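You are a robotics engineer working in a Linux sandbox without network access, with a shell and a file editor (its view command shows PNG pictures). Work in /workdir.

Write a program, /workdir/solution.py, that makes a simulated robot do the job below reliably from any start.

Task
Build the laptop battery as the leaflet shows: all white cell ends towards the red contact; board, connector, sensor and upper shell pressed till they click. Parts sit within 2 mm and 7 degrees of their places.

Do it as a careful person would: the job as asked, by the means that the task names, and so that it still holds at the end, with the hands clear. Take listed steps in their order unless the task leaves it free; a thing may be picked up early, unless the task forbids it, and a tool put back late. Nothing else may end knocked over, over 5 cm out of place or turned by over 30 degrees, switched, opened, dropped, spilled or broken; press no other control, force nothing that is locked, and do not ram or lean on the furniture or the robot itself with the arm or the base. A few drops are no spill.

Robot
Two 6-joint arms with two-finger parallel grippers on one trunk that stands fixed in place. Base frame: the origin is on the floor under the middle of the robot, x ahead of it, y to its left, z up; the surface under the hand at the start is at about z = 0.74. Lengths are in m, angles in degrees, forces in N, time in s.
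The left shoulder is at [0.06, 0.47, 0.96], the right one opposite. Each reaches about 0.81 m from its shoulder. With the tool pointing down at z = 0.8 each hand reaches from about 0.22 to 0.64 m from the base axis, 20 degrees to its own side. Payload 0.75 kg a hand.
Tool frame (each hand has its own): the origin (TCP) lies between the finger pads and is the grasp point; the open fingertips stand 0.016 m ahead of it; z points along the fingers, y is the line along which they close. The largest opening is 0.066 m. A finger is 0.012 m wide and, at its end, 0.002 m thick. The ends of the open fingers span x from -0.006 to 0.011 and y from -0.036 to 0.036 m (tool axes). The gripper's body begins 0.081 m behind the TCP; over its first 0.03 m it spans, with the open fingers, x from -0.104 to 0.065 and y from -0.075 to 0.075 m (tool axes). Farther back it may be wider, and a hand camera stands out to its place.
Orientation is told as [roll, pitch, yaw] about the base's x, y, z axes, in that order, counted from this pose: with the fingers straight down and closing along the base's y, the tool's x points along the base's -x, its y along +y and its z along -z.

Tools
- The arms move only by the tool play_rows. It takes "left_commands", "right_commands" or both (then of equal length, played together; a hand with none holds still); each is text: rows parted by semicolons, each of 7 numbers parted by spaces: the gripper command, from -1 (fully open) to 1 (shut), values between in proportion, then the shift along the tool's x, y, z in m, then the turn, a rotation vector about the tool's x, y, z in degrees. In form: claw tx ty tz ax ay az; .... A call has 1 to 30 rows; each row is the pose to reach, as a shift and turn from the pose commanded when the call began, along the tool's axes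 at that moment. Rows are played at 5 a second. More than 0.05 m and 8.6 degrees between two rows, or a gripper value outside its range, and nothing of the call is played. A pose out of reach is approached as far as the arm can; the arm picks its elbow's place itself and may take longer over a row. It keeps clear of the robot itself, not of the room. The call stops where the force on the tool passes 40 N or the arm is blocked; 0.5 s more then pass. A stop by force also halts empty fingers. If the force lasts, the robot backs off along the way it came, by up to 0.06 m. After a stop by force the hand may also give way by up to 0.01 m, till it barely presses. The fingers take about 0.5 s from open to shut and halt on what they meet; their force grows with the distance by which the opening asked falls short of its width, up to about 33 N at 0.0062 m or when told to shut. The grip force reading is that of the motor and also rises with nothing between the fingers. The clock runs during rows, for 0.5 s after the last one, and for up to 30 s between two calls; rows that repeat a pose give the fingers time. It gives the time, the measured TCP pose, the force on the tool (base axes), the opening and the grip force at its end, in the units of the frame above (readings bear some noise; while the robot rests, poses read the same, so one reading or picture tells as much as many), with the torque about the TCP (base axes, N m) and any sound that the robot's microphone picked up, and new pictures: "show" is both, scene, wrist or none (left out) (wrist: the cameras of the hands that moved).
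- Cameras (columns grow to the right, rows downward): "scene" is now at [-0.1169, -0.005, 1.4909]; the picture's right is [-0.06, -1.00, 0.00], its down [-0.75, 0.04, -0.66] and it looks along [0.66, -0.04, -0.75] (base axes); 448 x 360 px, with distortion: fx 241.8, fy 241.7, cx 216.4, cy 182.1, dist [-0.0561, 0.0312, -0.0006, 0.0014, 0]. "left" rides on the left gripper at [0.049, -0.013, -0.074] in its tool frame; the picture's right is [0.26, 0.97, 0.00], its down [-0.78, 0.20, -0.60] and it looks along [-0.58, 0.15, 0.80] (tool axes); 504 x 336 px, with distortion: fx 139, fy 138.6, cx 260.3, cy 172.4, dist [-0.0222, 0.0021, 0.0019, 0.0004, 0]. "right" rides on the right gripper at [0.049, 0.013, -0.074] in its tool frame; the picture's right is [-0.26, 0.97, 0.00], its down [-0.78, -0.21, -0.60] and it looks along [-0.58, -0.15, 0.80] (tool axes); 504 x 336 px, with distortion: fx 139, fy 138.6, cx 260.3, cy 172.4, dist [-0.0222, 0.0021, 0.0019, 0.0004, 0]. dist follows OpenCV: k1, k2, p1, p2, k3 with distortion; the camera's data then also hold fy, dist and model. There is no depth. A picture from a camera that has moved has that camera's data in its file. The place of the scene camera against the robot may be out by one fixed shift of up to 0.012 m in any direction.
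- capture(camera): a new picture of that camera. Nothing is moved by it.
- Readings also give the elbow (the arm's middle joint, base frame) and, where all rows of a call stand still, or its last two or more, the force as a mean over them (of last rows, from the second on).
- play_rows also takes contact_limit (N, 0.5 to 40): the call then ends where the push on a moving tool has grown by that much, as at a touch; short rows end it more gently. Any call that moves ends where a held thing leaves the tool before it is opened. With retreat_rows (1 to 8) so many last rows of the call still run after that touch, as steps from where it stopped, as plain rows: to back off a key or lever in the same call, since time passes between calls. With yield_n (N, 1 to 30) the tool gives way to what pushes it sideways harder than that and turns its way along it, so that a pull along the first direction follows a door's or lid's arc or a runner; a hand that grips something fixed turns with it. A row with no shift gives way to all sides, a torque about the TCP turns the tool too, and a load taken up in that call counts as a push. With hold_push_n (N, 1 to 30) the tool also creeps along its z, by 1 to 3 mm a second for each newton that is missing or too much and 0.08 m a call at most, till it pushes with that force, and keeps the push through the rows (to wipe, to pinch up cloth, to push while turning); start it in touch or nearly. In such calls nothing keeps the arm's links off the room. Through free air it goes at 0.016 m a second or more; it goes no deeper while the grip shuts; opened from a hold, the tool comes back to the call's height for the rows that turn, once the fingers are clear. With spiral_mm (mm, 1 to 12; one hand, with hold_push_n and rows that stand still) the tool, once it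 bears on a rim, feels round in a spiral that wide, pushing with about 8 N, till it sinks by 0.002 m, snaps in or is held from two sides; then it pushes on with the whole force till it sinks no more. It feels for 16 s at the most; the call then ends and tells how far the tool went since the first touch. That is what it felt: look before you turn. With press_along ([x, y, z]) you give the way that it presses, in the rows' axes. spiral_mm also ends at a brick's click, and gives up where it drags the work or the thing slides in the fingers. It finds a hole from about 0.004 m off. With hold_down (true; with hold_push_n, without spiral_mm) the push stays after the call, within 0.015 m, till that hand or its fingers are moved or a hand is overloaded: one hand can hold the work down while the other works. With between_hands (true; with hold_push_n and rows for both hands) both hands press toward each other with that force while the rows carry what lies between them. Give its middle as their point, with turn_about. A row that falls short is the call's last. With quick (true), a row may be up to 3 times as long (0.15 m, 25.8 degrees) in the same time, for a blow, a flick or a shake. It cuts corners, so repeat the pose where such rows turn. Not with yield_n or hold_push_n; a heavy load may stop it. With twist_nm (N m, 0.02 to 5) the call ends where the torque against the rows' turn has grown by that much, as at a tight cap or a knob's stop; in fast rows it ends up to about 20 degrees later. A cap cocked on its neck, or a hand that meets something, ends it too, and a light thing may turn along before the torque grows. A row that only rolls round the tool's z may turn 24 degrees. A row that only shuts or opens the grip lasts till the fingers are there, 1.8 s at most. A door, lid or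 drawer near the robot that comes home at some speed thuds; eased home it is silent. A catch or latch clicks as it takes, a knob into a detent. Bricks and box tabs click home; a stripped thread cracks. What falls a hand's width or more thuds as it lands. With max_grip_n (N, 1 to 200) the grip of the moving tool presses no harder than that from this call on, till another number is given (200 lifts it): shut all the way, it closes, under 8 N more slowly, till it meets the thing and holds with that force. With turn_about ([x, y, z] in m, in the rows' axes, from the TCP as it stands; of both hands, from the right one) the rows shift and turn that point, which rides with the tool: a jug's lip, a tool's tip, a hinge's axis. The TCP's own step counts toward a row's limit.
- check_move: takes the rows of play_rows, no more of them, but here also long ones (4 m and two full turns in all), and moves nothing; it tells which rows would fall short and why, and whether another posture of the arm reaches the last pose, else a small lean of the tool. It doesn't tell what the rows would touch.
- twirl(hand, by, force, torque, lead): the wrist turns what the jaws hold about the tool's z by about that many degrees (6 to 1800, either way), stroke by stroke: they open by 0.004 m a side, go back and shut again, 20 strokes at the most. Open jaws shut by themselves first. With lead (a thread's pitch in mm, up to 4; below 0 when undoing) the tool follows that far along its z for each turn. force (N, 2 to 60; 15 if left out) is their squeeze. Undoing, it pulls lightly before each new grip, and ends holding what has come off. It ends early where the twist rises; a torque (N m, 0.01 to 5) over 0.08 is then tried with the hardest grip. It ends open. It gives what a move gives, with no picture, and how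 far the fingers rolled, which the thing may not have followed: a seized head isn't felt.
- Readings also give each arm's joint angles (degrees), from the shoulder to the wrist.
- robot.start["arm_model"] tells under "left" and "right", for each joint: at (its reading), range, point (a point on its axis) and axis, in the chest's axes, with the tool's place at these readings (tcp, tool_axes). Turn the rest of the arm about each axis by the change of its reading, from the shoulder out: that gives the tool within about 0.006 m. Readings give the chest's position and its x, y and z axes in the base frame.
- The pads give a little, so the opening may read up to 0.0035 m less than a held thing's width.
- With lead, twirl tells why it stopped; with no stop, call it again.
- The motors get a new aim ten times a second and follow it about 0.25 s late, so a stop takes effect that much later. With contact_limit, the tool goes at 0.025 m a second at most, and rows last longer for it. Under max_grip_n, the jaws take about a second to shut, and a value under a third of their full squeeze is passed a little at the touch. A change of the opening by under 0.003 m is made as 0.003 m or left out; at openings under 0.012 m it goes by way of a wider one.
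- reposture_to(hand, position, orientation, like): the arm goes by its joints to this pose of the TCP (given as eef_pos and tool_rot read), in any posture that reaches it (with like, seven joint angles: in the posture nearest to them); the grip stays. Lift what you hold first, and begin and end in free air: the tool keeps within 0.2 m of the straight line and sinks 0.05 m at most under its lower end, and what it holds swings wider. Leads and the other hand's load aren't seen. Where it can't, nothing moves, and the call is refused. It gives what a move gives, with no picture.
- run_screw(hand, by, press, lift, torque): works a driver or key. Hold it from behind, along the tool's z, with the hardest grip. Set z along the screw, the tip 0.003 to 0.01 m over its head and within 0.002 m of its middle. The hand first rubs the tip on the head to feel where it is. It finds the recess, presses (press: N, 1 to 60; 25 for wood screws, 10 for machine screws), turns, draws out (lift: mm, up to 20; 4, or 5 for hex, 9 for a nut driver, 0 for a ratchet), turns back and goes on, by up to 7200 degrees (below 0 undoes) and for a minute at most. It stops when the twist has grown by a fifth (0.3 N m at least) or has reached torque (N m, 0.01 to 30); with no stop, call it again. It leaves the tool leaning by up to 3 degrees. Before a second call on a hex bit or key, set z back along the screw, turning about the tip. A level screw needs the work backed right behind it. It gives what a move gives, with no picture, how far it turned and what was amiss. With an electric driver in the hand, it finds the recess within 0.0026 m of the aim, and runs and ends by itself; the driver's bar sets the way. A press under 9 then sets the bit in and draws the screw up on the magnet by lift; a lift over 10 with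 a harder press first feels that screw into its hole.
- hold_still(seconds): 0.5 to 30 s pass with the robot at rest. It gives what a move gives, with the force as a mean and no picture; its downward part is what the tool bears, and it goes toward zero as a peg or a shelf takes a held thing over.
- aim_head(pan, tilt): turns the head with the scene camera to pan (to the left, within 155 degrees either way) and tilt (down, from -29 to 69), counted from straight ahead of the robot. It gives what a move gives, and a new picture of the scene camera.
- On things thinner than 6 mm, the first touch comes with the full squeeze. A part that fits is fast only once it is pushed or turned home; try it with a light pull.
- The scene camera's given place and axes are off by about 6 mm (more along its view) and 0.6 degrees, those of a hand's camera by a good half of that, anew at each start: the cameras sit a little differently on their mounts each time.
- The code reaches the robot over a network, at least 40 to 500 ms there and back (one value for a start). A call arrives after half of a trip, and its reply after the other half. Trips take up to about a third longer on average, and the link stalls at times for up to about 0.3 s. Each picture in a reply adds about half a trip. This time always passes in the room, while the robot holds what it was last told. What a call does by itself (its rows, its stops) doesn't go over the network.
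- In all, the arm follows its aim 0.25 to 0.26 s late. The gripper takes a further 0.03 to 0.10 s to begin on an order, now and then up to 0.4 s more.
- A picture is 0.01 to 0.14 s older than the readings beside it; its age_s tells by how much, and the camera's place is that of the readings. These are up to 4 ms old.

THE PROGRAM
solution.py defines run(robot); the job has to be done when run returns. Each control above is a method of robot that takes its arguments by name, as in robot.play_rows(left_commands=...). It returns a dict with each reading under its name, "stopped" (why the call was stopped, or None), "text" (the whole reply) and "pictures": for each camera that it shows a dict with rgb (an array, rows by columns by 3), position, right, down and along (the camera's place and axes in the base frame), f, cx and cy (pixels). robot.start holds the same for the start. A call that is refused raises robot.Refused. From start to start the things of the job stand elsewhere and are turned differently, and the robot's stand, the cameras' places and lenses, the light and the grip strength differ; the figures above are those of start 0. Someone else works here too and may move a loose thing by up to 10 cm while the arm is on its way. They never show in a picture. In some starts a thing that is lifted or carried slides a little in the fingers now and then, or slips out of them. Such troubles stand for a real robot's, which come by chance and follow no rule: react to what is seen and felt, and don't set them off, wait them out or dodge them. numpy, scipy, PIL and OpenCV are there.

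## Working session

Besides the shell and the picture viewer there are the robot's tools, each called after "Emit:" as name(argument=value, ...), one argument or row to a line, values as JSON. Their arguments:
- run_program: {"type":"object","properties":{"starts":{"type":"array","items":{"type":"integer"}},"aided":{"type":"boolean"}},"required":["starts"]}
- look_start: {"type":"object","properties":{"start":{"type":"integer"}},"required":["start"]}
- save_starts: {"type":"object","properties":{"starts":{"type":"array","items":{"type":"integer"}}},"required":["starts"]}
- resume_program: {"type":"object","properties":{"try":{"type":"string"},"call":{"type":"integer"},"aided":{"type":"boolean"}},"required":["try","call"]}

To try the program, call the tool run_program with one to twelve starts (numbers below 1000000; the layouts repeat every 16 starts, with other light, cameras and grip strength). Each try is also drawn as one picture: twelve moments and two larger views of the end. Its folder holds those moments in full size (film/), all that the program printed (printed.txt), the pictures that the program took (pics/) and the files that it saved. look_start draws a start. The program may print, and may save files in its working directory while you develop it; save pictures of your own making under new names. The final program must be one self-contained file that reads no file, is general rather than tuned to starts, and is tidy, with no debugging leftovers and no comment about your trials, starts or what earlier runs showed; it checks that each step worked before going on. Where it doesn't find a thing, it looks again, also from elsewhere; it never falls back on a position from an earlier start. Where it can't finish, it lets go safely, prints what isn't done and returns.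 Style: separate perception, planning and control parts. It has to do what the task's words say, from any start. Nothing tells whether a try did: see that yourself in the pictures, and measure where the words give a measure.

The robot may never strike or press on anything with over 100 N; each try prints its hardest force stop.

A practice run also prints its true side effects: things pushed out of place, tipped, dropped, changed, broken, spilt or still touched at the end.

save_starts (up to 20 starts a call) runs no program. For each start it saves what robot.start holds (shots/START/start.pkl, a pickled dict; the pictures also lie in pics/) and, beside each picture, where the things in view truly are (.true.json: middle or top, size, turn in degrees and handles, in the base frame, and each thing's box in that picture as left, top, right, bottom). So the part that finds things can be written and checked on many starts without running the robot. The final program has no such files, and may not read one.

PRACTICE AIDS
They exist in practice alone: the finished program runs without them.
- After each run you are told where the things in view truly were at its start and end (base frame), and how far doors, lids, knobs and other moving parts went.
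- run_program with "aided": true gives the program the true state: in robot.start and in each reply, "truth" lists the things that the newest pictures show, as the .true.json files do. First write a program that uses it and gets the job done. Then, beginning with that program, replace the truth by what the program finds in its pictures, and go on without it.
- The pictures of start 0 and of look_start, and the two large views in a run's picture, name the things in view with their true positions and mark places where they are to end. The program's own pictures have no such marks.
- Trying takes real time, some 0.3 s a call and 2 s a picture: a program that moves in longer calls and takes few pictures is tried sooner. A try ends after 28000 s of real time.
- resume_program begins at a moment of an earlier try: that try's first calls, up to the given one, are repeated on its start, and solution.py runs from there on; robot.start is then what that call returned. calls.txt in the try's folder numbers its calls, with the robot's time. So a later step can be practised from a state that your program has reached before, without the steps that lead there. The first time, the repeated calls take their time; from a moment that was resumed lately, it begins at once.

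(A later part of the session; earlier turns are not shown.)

```bash
cd /workdir && cat src/h_handle.py
```

```text
# ======================================================================================
# Control: looking round, and handling parts
# ======================================================================================

class Rig:
    """Both arms and the bench, with the moves through free air and the looks at the table."""

    def __init__(self, robot):
        self.robot, self.bench, self.ear = robot, Bench(), Ear()
        self.arms = [Arm(robot, side, self.ear) for side in ("left", "right")]
        self.arms[1].other, self.arms[0].other = self.arms
        self.planner = Planner(self.bench, self.arms)

    def travel(self, arm, goal, **how):
        return arm.run(self.planner.route(arm, goal), **how)

    @staticmethod
    def parked(arm):
        return pointing([300, 380 * arm.sign, 1000], -30 * arm.sign)

    def park(self, arm):
        if distance(arm.tool, self.parked(arm))[0] > 40:
            self.travel(arm, self.parked(arm))

    def make_way(self, arm):
        self.park(arm.other)

    def scene(self):
        return View(self.robot.capture(camera="scene")["pictures"]["scene"])

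    def get_ready(self):
        """Find the lower shell, learn how the hands and their cameras truly sit, and find the parts."""
        bench = self.bench
        for arm in self.arms:
            self.park(arm)
        scene = self.scene()
        score, bench.shell = find_shell(scene)
        for pan in 0, 25, -25:
            if score < 0.6:
                scene = View(self.robot.aim_head(pan=pan, tilt=52)["pictures"]["scene"])
                score, bench.shell = find_shell(scene)
        if score < 0.6:
            raise Trouble("the lower shell is not to be seen")
        scene.rgb *= table_gain(scene, bench.shell)
        views = []
        for arm in self.arms:
            wide = self.look_over(arm)
            arm.gain = np.median([table_gain(view, bench.shell) for view in wide], 0)
            for view in wide:
                view.rgb *= arm.gain
            views += wide + self.calibrate(arm)
            self.park(arm)
        bench.take_stock([view.arm.place(view) for view in views] + [scene], KINDS, True)

    def look_over(self, arm):
        spots = (320, 400), (480, 400), (470, 170), (320, 90)
        return [self.travel(arm, pointing([x, y * arm.sign, 950]), show=True) for x, y in spots]

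    def calibrate(self, arm):
        views = []
        for seed in range(3):
            fresh = []
            for goal, opening in zip(self.planner.sights(arm, seed), (OPEN, OPEN, 36, OPEN, 36)):
                arm.opening = opening
                fresh.append(self.travel(arm, goal, show=True))
            calibrate_camera(arm, fresh[:4])
            views = fresh + views
            if self.bench.calibrate(arm, views) < 0.25:
                note("calibrated", arm.side, arm.calibration.x[:15])  #dev
                return views
        raise Trouble("the %s hand's camera does not make out the lower shell" % arm.side)

    def search(self, kind, everywhere):
        """Look closely where a part was last seen and, if need be, over the whole table."""
        bench, views, spots = self.bench, [], self.bench.last_seen.get(kind, [])[:1]
        for arm in self.arms:
            goals = [goal for spot in spots for goal in self.planner.closer_sights(arm, spot)]
            if goals or everywhere or not spots:
                self.make_way(arm)
                arm.opening = OPEN
                views += [self.travel(arm, goal, show=True) for goal in goals]
                views += self.look_over(arm) if everywhere or not spots else []
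                self.park(arm)
        scene = self.scene()
        scene.rgb *= table_gain(scene, bench.shell)
        bench.take_stock(views + [scene], [kind], not everywhere and not spots)

    def look_at_shell(self):
        """Pictures of the whole lower shell from close by."""
        arm, views = self.arms[0 if self.bench.shell[1, 3] > 0 else 1], []
        self.make_way(arm)
        arm.opening = OPEN
        for goal in self.planner.sights(arm, 0)[1:4]:
            views.append(self.travel(arm, goal, show=True))
            self.bench.register(views[-1])
        return views


class Handler:
    """Picks parts up, passes them on and sets them down. A step ends early, with nothing amiss,
    where a closer look shows that it has to be planned anew."""

    ROUGH, NEAR = np.array([6, 6, 4, 5, 5, 7.0]), np.array([2, 2, 2, 1.5, 1.5, 2])
    SLIPPED = np.array([1.5, 0.3, 1.0, 2, 3.5, 1.2])

    def __init__(self, rig):
        self.rig, self.bench, self.planner = rig, rig.bench, rig.planner

    def watch(self, part, view, spread=SLIPPED):
        """See that a part is still in the hand, and how."""
        if part.dropped:
            raise Trouble("the %s has slipped out" % part.kind.name)
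        self.bench.locate_held(part, view, spread)

    def sight(self, part, views, spread):
        if not self.bench.locate(part, views, spread):
            self.bench.lose(part)
            raise Trouble("the %s is not where it was seen" % part.kind.name)

    def close_on(self, part, grasp):
        """The last of the way to a part, and the grip."""
        arm, goal = grasp.arm, part.lying @ grasp.tool
        part.tries, part.shaky = part.tries + 1, True
        arm.settle(drawn_back(goal, 11), 1.0)
        arm.move(goal, 5, free=False)
        arm.settle(goal, 1.2, tries=2, free=False)
        miss = arm.miss(goal)
        note("at the grasp", arm.side, miss)  #dev
        if np.linalg.norm(miss) > 4.5:
            arm.mishaps += [goal] if np.linalg.norm(miss) > 8 and not part.holder else []
            raise Trouble("the fingers do not get to the %s" % part.kind.name)
        if miss[2] < -0.8 and not part.holder:
            arm.relax()
        arm.grip(0, 5)
        note("gap %.1f of %.1f" % (arm.gap, grasp.width))  #dev
        if not max(0.45 * grasp.width, grasp.width - 4) < arm.gap < grasp.width + 0.5:
            raise Trouble("the fingers have not got the %s" % part.kind.name)
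        part.grasped(arm, grasp.width)

    def look_for_pins(self, part, arm):
        """Look at the connector from the side till it is plain which edge has the pins."""
        for goal in self.planner.side_sights(arm, part):
            if part.undecided:
                arm.opening = OPEN
                self.sight(part, [self.rig.travel(arm, goal, show=True)], self.ROUGH)

    def come_to(self, part, grasp):
        """Bring the open fingers up to a part, and tell whether the grasp still fits it."""
        arm, planned = grasp.arm, part.lying
        if part.kind is CONNECTOR and part.undecided:
            self.look_for_pins(part, arm)
            if distance(planned, part.lying)[1] > 25:
                return False
        arm.opening = max(spread_for(grasp.width), 30)
        views = [self.rig.travel(arm, drawn_back(part.lying @ grasp.tool, 45), show=True)]
        self.sight(part, views, self.ROUGH)
        tips = apply(part.lying @ grasp.tool, finger_cloud(arm.opening))
        for other in self.bench.parts:
            if other is not part and other.place is None and clearance(tips, [(other.kind.solid, other.lying)]) < 8:
                self.bench.locate(other, views, self.ROUGH / 2)
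        if distance(planned, part.lying)[1] > 25 or np.isinf(
                self.planner.stand_cost(arm, part.lying @ grasp.tool[None], spread_for(grasp.width), part, 0.3)[0]):
            return False
        arm.opening, planned = spread_for(grasp.width), part.lying
        views.append(arm.move(drawn_back(planned @ grasp.tool, 15), 15, show=True))
        self.sight(part, views, self.NEAR)
        return distance(planned, part.lying)[1] < 25

    def pick(self, part, grasp):
        if part.tries > 4:
            self.bench.lose(part)
            raise Trouble("the %s cannot be picked up" % part.kind.name)
        part.tries += 1
        self.planner.tried.append(part.lying @ grasp.tool)
        self.rig.make_way(grasp.arm)
        if self.come_to(part, grasp):
            self.close_on(part, grasp)
        self.planner.tried.pop()
        if part.holder:
            self.watch(part, grasp.arm.move(shift(0, 0, 24) @ grasp.arm.tool, 8, show=True))

    def hand_over(self, part, giving, taking):
        giver, taker, planned = giving.arm, taking.arm, part.in_hand
        self.rig.park(taker)
        self.watch(part, self.rig.travel(giver, self.planner.meeting(giving, taking) @ giving.tool, show=True))
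        if np.greater(distance(planned, part.in_hand), (3, 8)).any():
            return
        part.lying, taker.opening = part.pose, max(spread_for(taking.width), 30)
        self.rig.travel(taker, drawn_back(part.lying @ taking.tool, 70))
        views = []
        for way, spread in (38, [2.5, 3, 1, 1.5, 1.5, 1.5]), (13, [1.5, 1.5, 0.6, 1.2, 1.2, 1.2]):
            views.append(taker.move(drawn_back(part.lying @ taking.tool, way), 15, show=True))
            self.bench.locate_offered(part, views, spread)
            if distance(planned, part.in_hand)[1] > 45:
                return taker.move(drawn_back(taker.tool, 60))
            taker.opening = spread_for(taking.width)
        part.regrasps += 1
        self.close_on(part, taking)
        giver.grip(spread_for(giving.width))
        giver.move(drawn_back(giver.tool, 55), 12)
        self.rig.park(giver)
        self.watch(part, taker.grip(0, 0, show=True))

    def let_go(self, part):
        """Ease off without lifting, open the fingers, draw them off and see where the part stays."""
        arm = part.holder
        if part.kind is CELL:
            arm.relax()
        else:
            arm.bear(arm.tool, -1.5 * Z, 1)
        part.released()
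        arm.grip(loosened(part.kind, part.width))
        arm.move(drawn_back(arm.tool, 12), 4, free=False)
        arm.opening = max(arm.opening, 30)
        return arm.move(drawn_back(arm.tool, 16), 8, show=True)

    def set_down(self, part, taking=None):
        arm = part.holder
        spot = self.planner.stopover(part, Grasp(arm, inv(part.in_hand), part.width), taking)[1]
        if spot is None:
            raise Trouble("there is no room for the %s" % part.kind.name)
        self.rig.make_way(arm)
        self.watch(part, self.rig.travel(arm, shift(0, 0, 22) @ spot @ inv(part.in_hand), show=True))
        spot = min((spot @ twin for twin in part.kind.twins), key=lambda T: distance(T, part.pose)[1])
        arm.move(shift(0, 0, 4) @ spot @ inv(part.in_hand), 8)
        arm.bear(spot @ inv(part.in_hand), -2.5 * Z, 4)
        part.regrasps += 1
        self.sight(part, [self.let_go(part)], self.NEAR)

    def touch(self, arm, tool):
        """Bring shut fingertips down on something, and give the pose in which they bear on it."""
        arm.settle(shift(0, 0, 7) @ tool, 1.0)
        for depth in 1.5, 4, 7:
            arm.move(shift(0, 0, -depth) @ tool, 3, free=False)
            if arm.miss(shift(0, 0, -depth) @ tool)[2] < -1.2:
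                break
        return arm.tool

    def lift_off(self, arm):
        arm.relax()
        arm.move(shift(0, 0, 14) @ arm.tool, 5, free=False)
        arm.opening = 36
        return arm.move(drawn_back(arm.tool, 20), 10, show=True)

    def pull_nearer(self, part):
        """Hook the fingertips behind a part that is too far away to be gripped, and draw it nearer."""
        plan = self.planner.pull(part)
        if not plan:
            self.bench.lose(part)
            raise Trouble("the %s is out of reach" % part.kind.name)
        arm, tool, way, moved = plan
        note("pull", arm.side, tool[:3, 3], tool[:3, 2], way)  #dev
        self.rig.make_way(arm)
        planned, arm.opening = part.lying, 36
        self.sight(part, [self.rig.travel(arm, drawn_back(shift(0, 0, 12) @ tool, 35), show=True)], self.ROUGH)
        if np.greater(distance(planned, part.lying), (8, 10)).any():
            return
        tool, arm.opening = part.lying @ inv(planned) @ tool, 0
        arm.move(shift(0, 0, 12) @ tool, 12)
        arm.settle(shift(0, 0, 9) @ tool, 1.5)
        arm.move(shift(0, 0, -3) @ tool, 3, free=False)
        arm.bear(shift(way - 4 * Z) @ tool, unit(way) - 0.5 * Z, 18)
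        note("pulled", arm.miss(shift(way) @ tool))  #dev
        part.lying, part.tries = moved, 0
        arm.move(shift(-4 * unit(way)) @ arm.tool, 2, free=False)
        self.sight(part, [self.lift_off(arm)], 1.5 * self.ROUGH)
```

```bash
cd /workdir && cat src/f_plan.py
```

```text
# ======================================================================================
# Planning: grasps, room for the hand, and ways through the air
# ======================================================================================

FINGER_POINTS = np.array([(x, y, z) for z in (16, 13, 10, 6, 1, -6, -16, -32, -55)
                          for x in np.linspace(max(-2.1 - 0.37 * (16 - z), -25.6), 7.8 + 0.22 * (16 - z), 3)
                          for y in (0.1 + 0.102 * (16 - z), 1.5 + 0.44 * (16 - max(z, -38)))])
BODY = Shape().box((-104, 68), (-75, 75), (-125, -79), BLACK).box((-45, 45), (-45, 45), (-240, -111), BLACK)
BODY_CORNERS = np.array([(x, y, -79) for x in np.linspace(-104, 68, 8) for y in np.linspace(-75, 75, 7)]
                        + [(x, y, -125) for x in (-104, -18, 68) for y in (-75, 0, 75)]
                        + [(x, y, z) for x in (-45, 45) for y in (-45, 45) for z in (-170, -240)])
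BODY_POINTS = np.array([*itertools.product((-34, -3, 28), np.linspace(-76, 76, 7), [-77]),
                        *itertools.product((-34, 28), (-76, -38, 38, 76), [-108]),
                        *itertools.product((42, 64), (-25, 0, 25), [-66]), (64, -25, -92), (64, 25, -92),
                        *itertools.product((-62, -85), (-24, 0, 24), [-82]),
                        *itertools.product([-118], (-24, 0, 24), (-98, -135)),
                        *itertools.product((-42, 42), (-42, 0, 42), (-170, -240))])


def finger_cloud(openings):
    """The points of both fingers, for each opening."""
    one = FINGER_POINTS + np.multiply.outer(np.asarray(openings, float) / 2, Y)[..., None, :]
    return np.concatenate([one, one * [1, -1, 1]], -2)


def hand_cloud(opening):
    return np.r_[finger_cloud(opening), BODY_POINTS]


def clearance(points, solids):
    """The least distance of each set of points from (shape, pose) solids, up to 30 mm."""
    flat = points.reshape(-1, 3)
    least = np.full(len(flat), 30.0)
    for shape, T in solids:
        corners = apply(T, np.concatenate(shape.corners))
        near = np.flatnonzero(flat[:, 2] < corners[:, 2].max() + 30)
        near = near[((flat[near] > corners.min(0) - 30) & (flat[near] < corners.max(0) + 30)).all(1)]
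        if len(near):
            least[near] = np.minimum(least[near], shape.clearance(apply(inv(T), flat[near])))
    return least.reshape(points.shape[:-1]).min(-1)


def pointing(tip, yaw=0.0, lean=0.0, towards=0.0):
    """The tool pose with the fingertips at a place, pointing down and, by lean, towards a heading."""
    return shift(tip) @ turn(Z, towards) @ turn(Y, -lean) @ turn(Z, yaw - towards) @ DOWN @ inv(TIP)


def drawn_back(tool, way):
    return tool @ shift(0, 0, -way)


def spread_for(width):
    """The opening with which fingers come to a part of that width."""
    return np.minimum(np.where(width < 10, width + 12, width + 9.5), OPEN)


def loosened(kind, width):
    """The opening with which fingers leave a part."""
    return np.minimum(width + (4 if kind is CELL else 9), OPEN)


def hands_apart(tool, width, tools, widths):
    """How much room a hand leaves each of some others on one part, while either is open."""
    room = np.full(len(tools), np.inf)
    for opening, openings in (width, spread_for(widths)), (spread_for(width), widths):
        theirs, mine = inv(tool) @ tools, inv(tools) @ tool
        bodies = np.minimum(BODY.clearance(apply(theirs, BODY_CORNERS)), BODY.clearance(apply(mine, BODY_CORNERS)))
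        room = np.minimum(room, bodies.min(1) / 3 - 3)
        for points, gap in ((apply(theirs, finger_cloud(openings)), opening),
                            (apply(mine, finger_cloud(opening)), openings[:, None])):
            room = np.minimum(room, BODY.clearance(points).min(1) - 6)
            points[..., 1] = np.abs(points[..., 1]) - gap / 2
            room = np.minimum(room, FINGERS[1].clearance(points).min(1))
    return room


class Grasp(collections.namedtuple("Grasp", "arm tool width in_air", defaults=[False])):
    """An arm's hold on a part: the tool's pose in the part's frame, the width in the fingers,
    and whether the part is taken from the other hand or from the table."""


class Grasps:
    """All ways to hold a kind of part, with a cost for being off the middle or aslant."""

    def __init__(self, kind):
        half, found = kind.half, []
        for close, entry, side in itertools.product(range(3), range(3), (-1, 1)):
            if close == entry or half[close] > 29 or (kind in (CELL, LID) and (close, entry, side) != (0, 2, 1)):
                continue
            along = 3 - close - entry
            last = half[along] - 5
            offsets = np.linspace(-last, last, 2 * int(last / 12) + 3)
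            if kind is BOARD and close == 0:
                offsets = CHIPS if entry == 2 else ()
            across, normal = np.eye(3)[close], side * np.eye(3)[entry]
            for lean, offset, flip in itertools.product(range(-40, 41, 10), offsets, (-1, 1)):
                corner = 5 * abs(np.sin(np.radians(lean)))
                depth = min({CELL: 12.0, LID: 9.0}.get(kind, 7.0), 2 * half[entry] - corner)
                ahead = apply(turn(across, lean), -normal)
                tip = normal * (half[entry] - depth) + offset * np.eye(3)[along]
                axes = np.c_[np.cross(flip * across, ahead), flip * across, ahead]
                cost = (lean / (35 if half[entry] > 4 else 25)) ** 2 + 2 * (offset / (half[along] + 15)) ** 2
                found.append((pose(axes, tip) @ inv(TIP), 2 * half[close], cost))
        self.tools, self.widths, self.costs = map(np.array, zip(*found))
        self.spun = kind.alike[:, None] @ self.tools
        self.sides = kind.alike if kind is CELL else [UPRIGHT, FACE_UP, FACE_DOWN, *(turn(X, a) for a in (90, 180, 270))]

    def side_for(self, tool):
        """How a part comes to lie when it is set down by a hand that holds it so."""
        return min(self.sides, key=lambda side: (side @ tool)[2, 2])

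    def passing(self, tool, width):
        """For each grasp: the cost of taking the part over with it from a hand that holds it so,
        and the tool pose for that."""
        spun = self.spun[::1 + len(self.spun) // 20]
        apart = np.degrees(np.arccos((spun[..., :3, 2] @ tool[:3, 2]).clip(-1, 1)))
        able = (apart > 65) & (apart < 135) & (np.linalg.norm((spun @ TIP - tool @ TIP)[..., :3, 3], axis=-1) > 5)
        room = np.zeros(able.shape)
        room[able] = hands_apart(tool, width, spun[able], np.broadcast_to(self.widths, able.shape)[able])
        room /= np.where(np.abs(spun[..., :3, 1] @ tool[:3, 1]) > 0.8, 4, 1)
        cost = np.where(room > 1, 2 / room.clip(1, 6) + ((apart - 95) / 50) ** 2, np.inf)
        return cost.min(0), spun[cost.argmin(0), np.arange(len(self.tools))]

    def cost_like(self, tool):
        return self.costs[np.linalg.norm((self.spun - tool)[..., :3, :] / (1, 1, 1, 30), axis=(2, 3)).min(0).argmin()]

    @functools.lru_cache(maxsize=None)
    def passing_from(self, index):
        return self.passing(self.tools[index], self.widths[index])


GRASPS = {kind: Grasps(kind) for kind in KINDS}


class Entry:
    """The way of a part into its seat with one end, the toe, ahead of the other, the heel.
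    deep: how high the toe is as it slides. low, slant: its height and the share of the tilt as the heel goes in.
    Neither may bring the part to bear on its catch. last: where it is let go; a cell's fingers must stay
    above the parts beside it."""

    State = collections.namedtuple("State", "toe heel back across")

    def __init__(self, kind, seat, end):
        self.kind, self.seat, self.end = kind, seat, end
        self.toe, self.heel = (shift(0, side * kind.half[1], -kind.half[2]) for side in (end, -end))
        self.ahead, self.aside = end * seat[:3, 1], seat[:3, 0]
        rise = 2 * kind.half[1] * np.sin(np.radians(kind.tilt))
        self.deep = max(kind.mouth - rise, kind.catch - 0.3 * rise)
        self.slant = min(0.6, (kind.mouth - kind.catch - 2.4) / (0.7 * rise))
        self.low = max(self.deep - 1, kind.catch - 0.3 * self.slant * rise - 0.5)
        self.last = self.pose(11.5, across=-1) if kind is CELL else seat

    def pose(self, height, tilt=0.0, back=0.0, across=0.0, yaw=0.0):
        """The part with its toe that far over, behind and beside its place, and a share of the tilt."""
        tilted = about(self.toe, [0, 0, 0, -self.end * tilt * self.kind.tilt, 0, 0])
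        return self.seat @ shift(across, -self.end * back, height) @ tilted @ turn(Z, yaw)

    def state(self, T):
        toe, heel = ((inv(self.seat @ point) @ T @ point)[:3, 3] for point in (self.toe, self.heel))
        return self.State(toe[2], heel[2], -self.end * toe[1], toe[0])

    def strayed(self, T):
        """Whether a flat part is beside its slot."""
        return self.kind is not CELL and abs(self.state(T).across) > 3.4


class Planner:
    """Plans within what the bench knows."""

    REGRASP, FEW = 2.0, 14

    def __init__(self, bench, arms):
        self.bench, self.arms, self.tried = bench, arms, []

    @staticmethod
    def closeness(tools, poses, way):
        """For a stack of tool poses: from 0 for each that is far from some poses to 1 for each that is the same."""
        return sum(np.exp(-np.linalg.norm((tools - T)[..., :3, :] / (0.6, 0.6, 0.6, way), axis=(-2, -1))) for T in poses)

    def stand_cost(self, arm, tools, openings, but=None, spare=1.0):
        """What it costs to have the tool at a stack of poses; infinite where it cannot be.
        Plans for later keep something to spare, so that a closer look does not upset them."""
        cost, able = np.full(tools.shape[:-2], np.inf), tools[..., 2, 2] < -0.6 - 0.06 * spare
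        margin = np.zeros(able.shape)
        margin[able] = np.minimum(arm.calibration.margin(tools[able]),
                                  arm.calibration.margin(drawn_back(tools[able], 35)) + 1)
        able &= margin > 2.5 * spare
        if able.any():
            solids, chosen = self.bench.solids(but), tools[able]
            tips, body = apply(chosen, finger_cloud(np.broadcast_to(openings, able.shape)[able])), apply(chosen, BODY_POINTS)
            beside = clearance(tips, solids)
            over = np.minimum(clearance(body, solids), body[..., 2].min(1) - TABLE_Z)
            cramped = self.bench.clutter.cost(tips, body) if self.bench.clutter else 0
            cost[able] = np.where((tips[..., 2].min(1) > TABLE_Z - 5 + 2 * spare) & (beside > spare - 0.8) & (over > 6 * spare),
                                  2 / (1 + beside.clip(0)) ** 2 + 8 / over.clip(3) + 4 / margin[able].clip(2)
                                  + 3 * (1 + chosen[:, 2, 2]) + cramped + 10 * self.closeness(chosen, arm.mishaps, 60),
                                  np.inf)
        return cost

    def pick_costs(self, arm, part, but=None):
        """For each symmetry and grasp. A grasp like one that has been tried in vain costs more, and
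        so does one with a finger higher than the other: a cell would roll out under it."""
        grasps = GRASPS[part.kind]
        tools = part.lying @ grasps.spun
        return (self.stand_cost(arm, tools, spread_for(grasps.widths), but or part) + grasps.costs
                + 2 * self.closeness(tools, self.tried, 20) + 50 * np.abs(tools[..., 2, 1]) ** 3)

    def place_costs(self, arm, part, place, tools, widths, spare=1.0):
        """For each end that may lead, each symmetry and each of the tool poses."""
        kind, costs = part.kind, []
        tools = np.where((widths < 2 * kind.half[0] + 1)[:, None, None], kind.alike[:, None] @ tools, np.eye(4))
        entries = [Entry(kind, self.bench.seat(place), end) for end in (1, -1)]
        openings = loosened(kind, widths) + 4 * spare * (kind is CELL)
        home = self.stand_cost(arm, entries[0].last @ tools, openings, part, spare)
        for entry in entries:
            costs.append(np.full(home.shape, np.inf))
            able = np.isfinite(home)
            leading = entry.pose(entry.deep, 1, 1.5) @ tools[able]
            costs[-1][able] = 0.6 * home[able] + 3 * self.closeness(leading, self.tried, 20) + 0.4 * self.stand_cost(
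                arm, leading, np.broadcast_to(widths, able.shape)[able], part, spare)
        return np.array(costs)

    def entry(self, part, place):
        """The cost, the symmetry and the way for putting a part in as it is held; or None."""
        costs = self.place_costs(part.holder, part, place, inv(part.in_hand)[None], np.array([part.width]), 0.0)[..., 0]
        end, spin = np.unravel_index(costs.argmin(), costs.shape)
        if np.isfinite(costs.min()):
            return costs.min(), inv(part.kind.alike[spin]), Entry(part.kind, self.bench.seat(place), (1, -1)[end])

    def holds(self, part, place):
        """The least cost of bringing a part to its place, and the series of grasps for that: it may change
        hands twice, of which the first time by way of the table. If it is held, that grasp is the first."""
        grasps, plans, starts = GRASPS[part.kind], [(np.inf, None)], []
        ends = {arm: self.place_costs(arm, part, place, grasps.tools, grasps.widths).min((0, 1)) + 2 * grasps.costs
                for arm in self.arms}
        if part.holder:
            held, direct = Grasp(part.holder, inv(part.in_hand), part.width), self.entry(part, place)
            starts.append((0.0, held, UPRIGHT, lambda: grasps.passing(held.tool, held.width)))
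            plans += [(direct[0] + 2 * grasps.cost_like(held.tool), [held])] if direct else []
        for arm in () if part.holder else self.arms:
            costs = self.pick_costs(arm, part)
            spins, costs = part.kind.alike[costs.argmin(0)], costs.min(0)
            for k in {*self.cheapest(costs), *self.cheapest(costs + ends[arm])[:1]}:
                grasp = Grasp(arm, spins[k] @ grasps.tools[k], grasps.widths[k])
                starts.append((costs[k], grasp, spins[k], functools.partial(grasps.passing_from, k)))
                plans.append((costs[k] + ends[arm][k], [grasp]))
        best, fee = min(plans, key=lambda plan: plan[0]), self.REGRASP + 0.5 * part.regrasps
        starts.sort(key=lambda start: start[0])
        for cost, *start in starts:
            best = self.by_hand_over(part, ends, best, fee, cost + fee + 5 * (part.kind is LID), *start)
        for cost, grasp, *_ in starts[:4]:
            best = self.by_stopover(part, ends, best, fee, cost + fee + grasps.cost_like(grasp.tool), grasp)
        return best

    def by_hand_over(self, part, ends, best, fee, start, grasp, spin, passing):
        """The best plan so far, or a better one in which the other hand takes over from that grasp."""
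        grasps, giver, taker = GRASPS[part.kind], grasp.arm, grasp.arm.other
        if start + min(ends[taker].min(), fee + ends[giver].min()) >= best[0]:
            return best
        onward, tools = passing()
        options = [(start + (onward + ends[taker])[k], k, None) for k in self.cheapest(onward + ends[taker])[:3]]
        for last in self.cheapest(ends[giver]) if part.kind not in (CELL, LID) else ():
            rest = start + fee + ends[giver][last]
            if rest < best[0]:
                via = onward + grasps.costs + grasps.passing_from(last)[0]
                options += [(rest + via[k], k, last) for k in self.cheapest(via)[:2]]
        for cost, k, last in sorted(options, key=lambda option: option[0]):
            series = [grasp, Grasp(taker, spin @ tools[k], grasps.widths[k], True)]
            series += [] if last is None else [Grasp(giver, spin @ grasps.tools[last], grasps.widths[last], True)]
            if cost < best[0] and all(self.meeting(*pair) is not None for pair in zip(series, series[1:])):
                return cost, series
        return best

    def by_stopover(self, part, ends, best, fee, start, grasp):
        """The best plan so far, or a better one in which the part is set down from that grasp."""
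        grasps, options = GRASPS[part.kind], []
        above = np.where((part.kind is CELL) | ((grasps.side_for(grasp.tool) @ grasps.tools)[:, 2, 2] < -0.7), 0, np.inf)
        for arm in self.arms:
            options += [(ends[arm][k], [Grasp(arm, grasps.tools[k], grasps.widths[k])])
                        for k in self.cheapest(ends[arm] + above)[:2]]
            for last in self.cheapest(np.where(above, ends[arm], np.inf))[:4] if start + fee + 1 < best[0] else ():
                via = fee + ends[arm][last] + grasps.costs + grasps.passing_from(last)[0] + above
                options += [(via[k], [Grasp(arm.other, grasps.tools[k], grasps.widths[k]),
                                      Grasp(arm, grasps.tools[last], grasps.widths[last], True)])
                            for k in self.cheapest(via)[:1]]
        for cost, series in sorted(options, key=lambda option: option[0]):
            if start + cost + 1 < best[0] and (len(series) == 1 or self.meeting(*series) is not None):
                cost += start + self.stopover(part, grasp, series[0])[0]
                best = min(best, (cost, [grasp, *series]), key=lambda plan: plan[0])
        return best

    def cheapest(self, costs):
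        order = np.argsort(costs)[:self.FEW]
        return order[np.isfinite(costs[order])].tolist()

    def trial_poses(self):
        chance, poses = np.random.default_rng(0), np.tile(np.eye(4), (20000, 1, 1))
        poses[:, :3, :3] = Rotation.random(len(poses), chance).as_matrix()
        poses[:, :3, 3] = chance.uniform((330, -50, 830), (420, 50, 980), (len(poses), 3))
        return poses

    def meeting(self, giving, taking):
        """A pose in the air for a part, at which both hands can hold it; or None."""
        poses = self.trial_poses
        for grasp in giving, taking:
            ahead = poses[:, :3, :3] @ grasp.tool[:3, 2]
            poses = poses[(ahead[:, 2] < -0.2) & (ahead[:, 1] * grasp.arm.sign < -0.3)]
        cost = 0.008 * poses[:, 2, 3]
        for grasp in giving, taking:
            tools, calibration = poses @ grasp.tool, grasp.arm.calibration
            margin = np.minimum(calibration.margin(tools), calibration.margin(drawn_back(tools, 60)))
            body = apply(tools, BODY_CORNERS[[0, 6, 49, 55, 56, 58, 62, 64]]).min(1)
            able = (margin > 6) & (body[:, 2] > TABLE_Z + 50) & (body[:, 0] > 180)
            cost += np.where(able, 10 / margin.clip(1) + (1 + tools[:, 2, 2]) ** 2 + np.abs(tools[:, 0, 2] - 0.2), np.inf)
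        return poses[cost.argmin()] if np.isfinite(cost).any() else None

    def room_for(self, part, poses):
        """How much bare table there is round a part at each of some poses."""
        points = apply(poses, part.kind.cloud)
        return np.minimum(self.bench.clutter.at(self.bench.clutter.room, points).min(1),
                          clearance(points, self.bench.solids(part)))

    def stopover(self, part, giving, taking=None):
        """The cost and the pose of a place on the table where a hand can set a part down, and
        where it can be taken again with a given grasp."""
        kind, chance, side = part.kind, np.random.default_rng(0), GRASPS[part.kind].side_for(giving.tool)
        poses = np.tile(np.eye(4), (8000, 1, 1))
        poses[:, :3, :3] = Chain.spin(2, chance.uniform(-180, 180, len(poses)))
        poses[:, :2, 3] = chance.uniform((270, -300), (640, 300), (len(poses), 2))
        poses[:, 2, 3] = TABLE_Z + kind.height(side)
        holds = [giving._replace(tool=side @ giving.tool)]
        holds += [taking if kind is CELL else taking._replace(tool=side @ taking.tool)] if taking else []
        for arm, tool, *_ in holds:
            poses = poses[arm.calibration.margin(poses @ tool) > 4]
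        room = self.room_for(part, poses @ side) if len(poses) else np.zeros(0)
        poses, room = poses[room > 8][:300], room[room > 8][:300]
        cost = 12 / room + sum(self.stand_cost(arm, poses @ tool, spread_for(width), part) for arm, tool, width, _ in holds)
        return (cost.min(), poses[cost.argmin()] @ side) if np.isfinite(cost).any() else (np.inf, None)

    def touch(self, part, points, yaws=range(0, 360, 30)):
        """The cost, the arm and the tool pose for bringing shut fingers to the first of some points on a part,
        and on to the others."""
        tools = np.array([pointing(points[0], yaw, lean, towards) for yaw in yaws
                          for lean, towards in [(0, 0), *itertools.product(range(8, 49, 8), range(-90, 91, 15))]])
        costs = np.array([np.mean([self.stand_cost(arm, shift(point - points[0]) @ tools, 0.0, part, 0.5)
                                   for point in points], 0) for arm in self.arms])
        arm, k = np.unravel_index(costs.argmin(), costs.shape)
        return costs.min(), self.arms[arm], tools[k]

    def pull(self, part):
        """A way to shift a part with the fingertips to where it is easier to grip, or at least nearer: the arm,
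        the tool pose behind the part, the shift and where the part will then lie; or None."""
        def remoteness(T):
            return min(np.linalg.norm(T[:3, 3] - arm.chain.shoulder) for arm in self.arms)

        T, clutter, best = part.lying, self.bench.clutter, (np.inf, None)
        for side in (shift(T[:3, 3]) @ turn(Z, heading(T[:3, 1]) + 90 * quarter) for quarter in range(4)):
            half = np.abs(apply(inv(side) @ T, np.concatenate(part.kind.shape.corners))).max(0)
            spread, options = 0.64 * (half[0] ** 2 + half[1] ** 2), []
            for lever, length in itertools.product(np.linspace(8 - half[1], half[1] - 8, 5) if half[1] > 40 else [0.0],
                                                   (18, 32, 55, 80)):
                share = length / (lever ** 2 + spread)
                moved = about(side, [-share * spread, 0, 0, 0, 0, np.degrees(share * lever)]) @ T
                moved[2, 3] = clutter.at(clutter.ground, moved[:3, 3]) + part.kind.height(T)
                moved = Part(part.kind, moved)
                pick = min(self.pick_costs(arm, moved, part).min() for arm in self.arms)
                cost = (min(pick, 15 + (remoteness(moved.lying) - remoteness(T)) / 20) + length / 60 + 2 * (half[0] > 2 * half[1])
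                        + 0.3 * max(10 - self.room_for(part, moved.lying[None])[0], 0))
                options += [(cost, lever, length, moved.lying, gap) for gap in (16, 12, 8)]
            for cost, lever, length, lying, gap in sorted(options, key=lambda option: option[0]):
                if cost - gap / 4 + 0.5 < best[0]:
                    tip = apply(side, (half[0] + gap - 7 * (part.kind is CELL), lever, max(half[2] - 2, 3 - half[2])))
                    touch, arm, tool = self.touch(part, [tip, tip - (length + gap / 2) * side[:3, 0]])
                    if cost + touch - gap / 4 < best[0]:
                        best = cost + touch - gap / 4, (arm, tool, -(length + gap / 2) * side[:3, 0], lying)
        return best[1]

    def sights(self, arm, seed):
        """Five poses from which a hand sees much of the lower shell, in postures as unlike as may be."""
        chance, shell = np.random.default_rng(seed), self.bench.shell
        tools = np.array([pointing(shell[:3, 3] + (x, arm.sign * y, z), *angles) for x, y, z, *angles in
                          chance.uniform((-90, 0, 55, -180, 0, -180), (30, 170, 90, 180, 30, 180), (2000, 6))])
        tools = tools[np.isfinite(self.stand_cost(arm, tools, OPEN))]
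        seen = apply(inv(tools) @ shell, [(x, y, 10) for x in (-25, 25) for y in np.linspace(-110, 110, 12)])
        seen = ((abs(seen[..., 0] - 57) < 53) & (abs(seen[..., 1]) < 130)).sum(1)
        tools = tools[seen >= np.percentile(seen, 70)]
        q = arm.calibration.posture(tools) * [2, 2, 1, 2, 2, 0.6]
        chosen = [abs(q[:, 3:] - [0, 140, 0]).sum(1).argmin()]
        for _ in range(4):
            chosen.append(np.linalg.norm(q[:, None] - q[chosen], axis=2).min(1).argmax())
        return tools[sorted(chosen, key=lambda k: q[k, 5])]

    def best_sights(self, arm, tools, costs, apart):
        """Up to three of some poses for looking from, well apart from each other."""
        costs = (costs + self.stand_cost(arm, tools, OPEN) + self.bench.clutter.depth(apply(tools, hand_cloud(OPEN)))
                 + abs(arm.calibration.posture(tools)[:, 5]) / 90)
        chosen = []
        while len(chosen) < 3 and costs.min() < 9:
            chosen.append(tools[costs.argmin()])
            costs[np.linalg.norm(tools[:, :2, 3] - chosen[-1][:2, 3], axis=1) < apart] = np.inf
        return chosen

    def tools_round(self, spot, low, high, lean, count):
        """Poses by chance, with the fingertips in a box round a spot on the table."""
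        chance = np.random.default_rng(len(self.bench.decoys))
        offsets, angles = chance.uniform(low, high, (count, 3)), chance.uniform((-180, 0, -180), (180, lean, 180), (count, 3))
        return np.array([pointing(np.r_[spot[:2], TABLE_Z] + offset, *angle) for offset, angle in zip(offsets, angles)])

    def closer_sights(self, arm, spot):
        """Low poses from which a hand sees the table round a spot."""
        tools = self.tools_round(spot, (-110, -110, 70), (70, 110, 120), 30, 1000)
        aim = apply(inv(tools), [np.r_[spot[:2], TABLE_Z]])[:, 0]
        return self.best_sights(arm, tools, np.hypot(aim[:, 0] - 55, aim[:, 1]) / 20, 70)

    def side_sights(self, arm, part):
        """Poses from which a hand sees one of a part's long edges squarely and at full length."""
        T, half = part.lying, part.kind.half
        tools, worth = self.tools_round(T[:3, 3], (-80, -80, 15), (80, 80, 60), 45, 6000), []
        for side in 1, -1:
            ends = apply(inv(tools) @ T, half * [(0, -1, side), (0, 1, side)])
            rays, seen = ends - arm.mount[:3, 3], apply(inv(arm.mount), ends)
            pixels = seen[..., :2] / seen[..., 2:].clip(1)
            free = np.isinf(cast(fingers(UPRIGHT, OPEN), arm.mount[:3, 3], rays.reshape(-1, 3))[0]).reshape(-1, 2)
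            facing = -side * (rays.mean(1) * (T[:3, 2] @ tools[:, :3, :3])).sum(1) / np.linalg.norm(rays.mean(1), axis=1)
            shown = (facing > 0.5) & (free & (np.abs(pixels) < (1.5, 1.05)).all(-1)).all(1)
            worth.append(shown * facing * np.linalg.norm(pixels[:, 0] - pixels[:, 1], axis=1))
        worth = np.max(worth, 0) * (clearance(apply(tools, hand_cloud(OPEN)), self.bench.solids()) > 10)
        return self.best_sights(arm, tools, 1 / (worth + 1e-6), 30)

    def route(self, arm, goal):
        """Joint postures from where the arm is to a pose, on the lowest way that clears everything."""
        ends = arm.q, arm.calibration.posture(goal)
        held = [part for part in self.bench.parts if part.holder is arm]
        cloud = np.concatenate([hand_cloud(arm.opening)] + [apply(part.in_hand, part.kind.cloud) for part in held])
        best = None
        for height in (0, 70, 110, 160, 220) if self.bench.clutter else (100,):
            vias = [ends[0], *(self.raised(arm, q, height) for q in ends), ends[1]]
            path = np.concatenate([self.joint_steps(arm, a, b) for a, b in zip(vias, vias[1:]) if a is not b])
            if not self.bench.clutter:
                return path
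            points = apply(arm.calibration.tool(np.r_[[ends[0]], path]), cloud)
            solid = np.minimum(clearance(points, self.bench.solids() + arm.other.solids()), points[..., 2].min(1) - TABLE_Z)
            way, lack = [np.linalg.norm(points[:, 0] - points[k, 0], axis=1) for k in (0, -1)], 0
            for weight, room in (3, solid), (1, 30 - self.bench.clutter.depth(points - 20 * Z)):
                wanted = np.minimum(room[0] + 0.2 * way[0], room[-1] + 0.2 * way[1]).clip(max=31) - 3
                lack += weight * (wanted - room).clip(0).max()
            if lack <= 0:
                return path
            if best is None or lack < best[0] - 1:
                best = lack, path
        return best[1]

    @staticmethod
    def raised(arm, q, height):
        """The posture with the fingertips at least that high over the table."""
        tool = arm.calibration.tool(q)
        lift = TABLE_Z + height - (tool @ TIP)[2, 3]
        if lift <= 0:
            return q
        inward = unit((arm.chain.shoulder - tool[:3, 3]) * (1, 1, 0))
        tools = np.array([shift(lift * Z + way * inward) @ tool for way in range(0, 100, 5)])
        return arm.calibration.posture(tools[arm.calibration.margin(tools).clip(max=4).argmax()]).clip(Chain.LOW, Chain.HIGH)

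    @staticmethod
    def joint_steps(arm, a, b):
        sweep = arm.chain.forward(a + np.linspace(0, 1, 13)[:, None] * (b - a))
        length, angle = np.sum([distance(A, B) for A, B in zip(sweep, sweep[1:])], 0)
        count = int(max(length / 36, angle / 7.5)) + 1
        return a + np.linspace(0, 1, count + 1)[1:, None] * (b - a)
```

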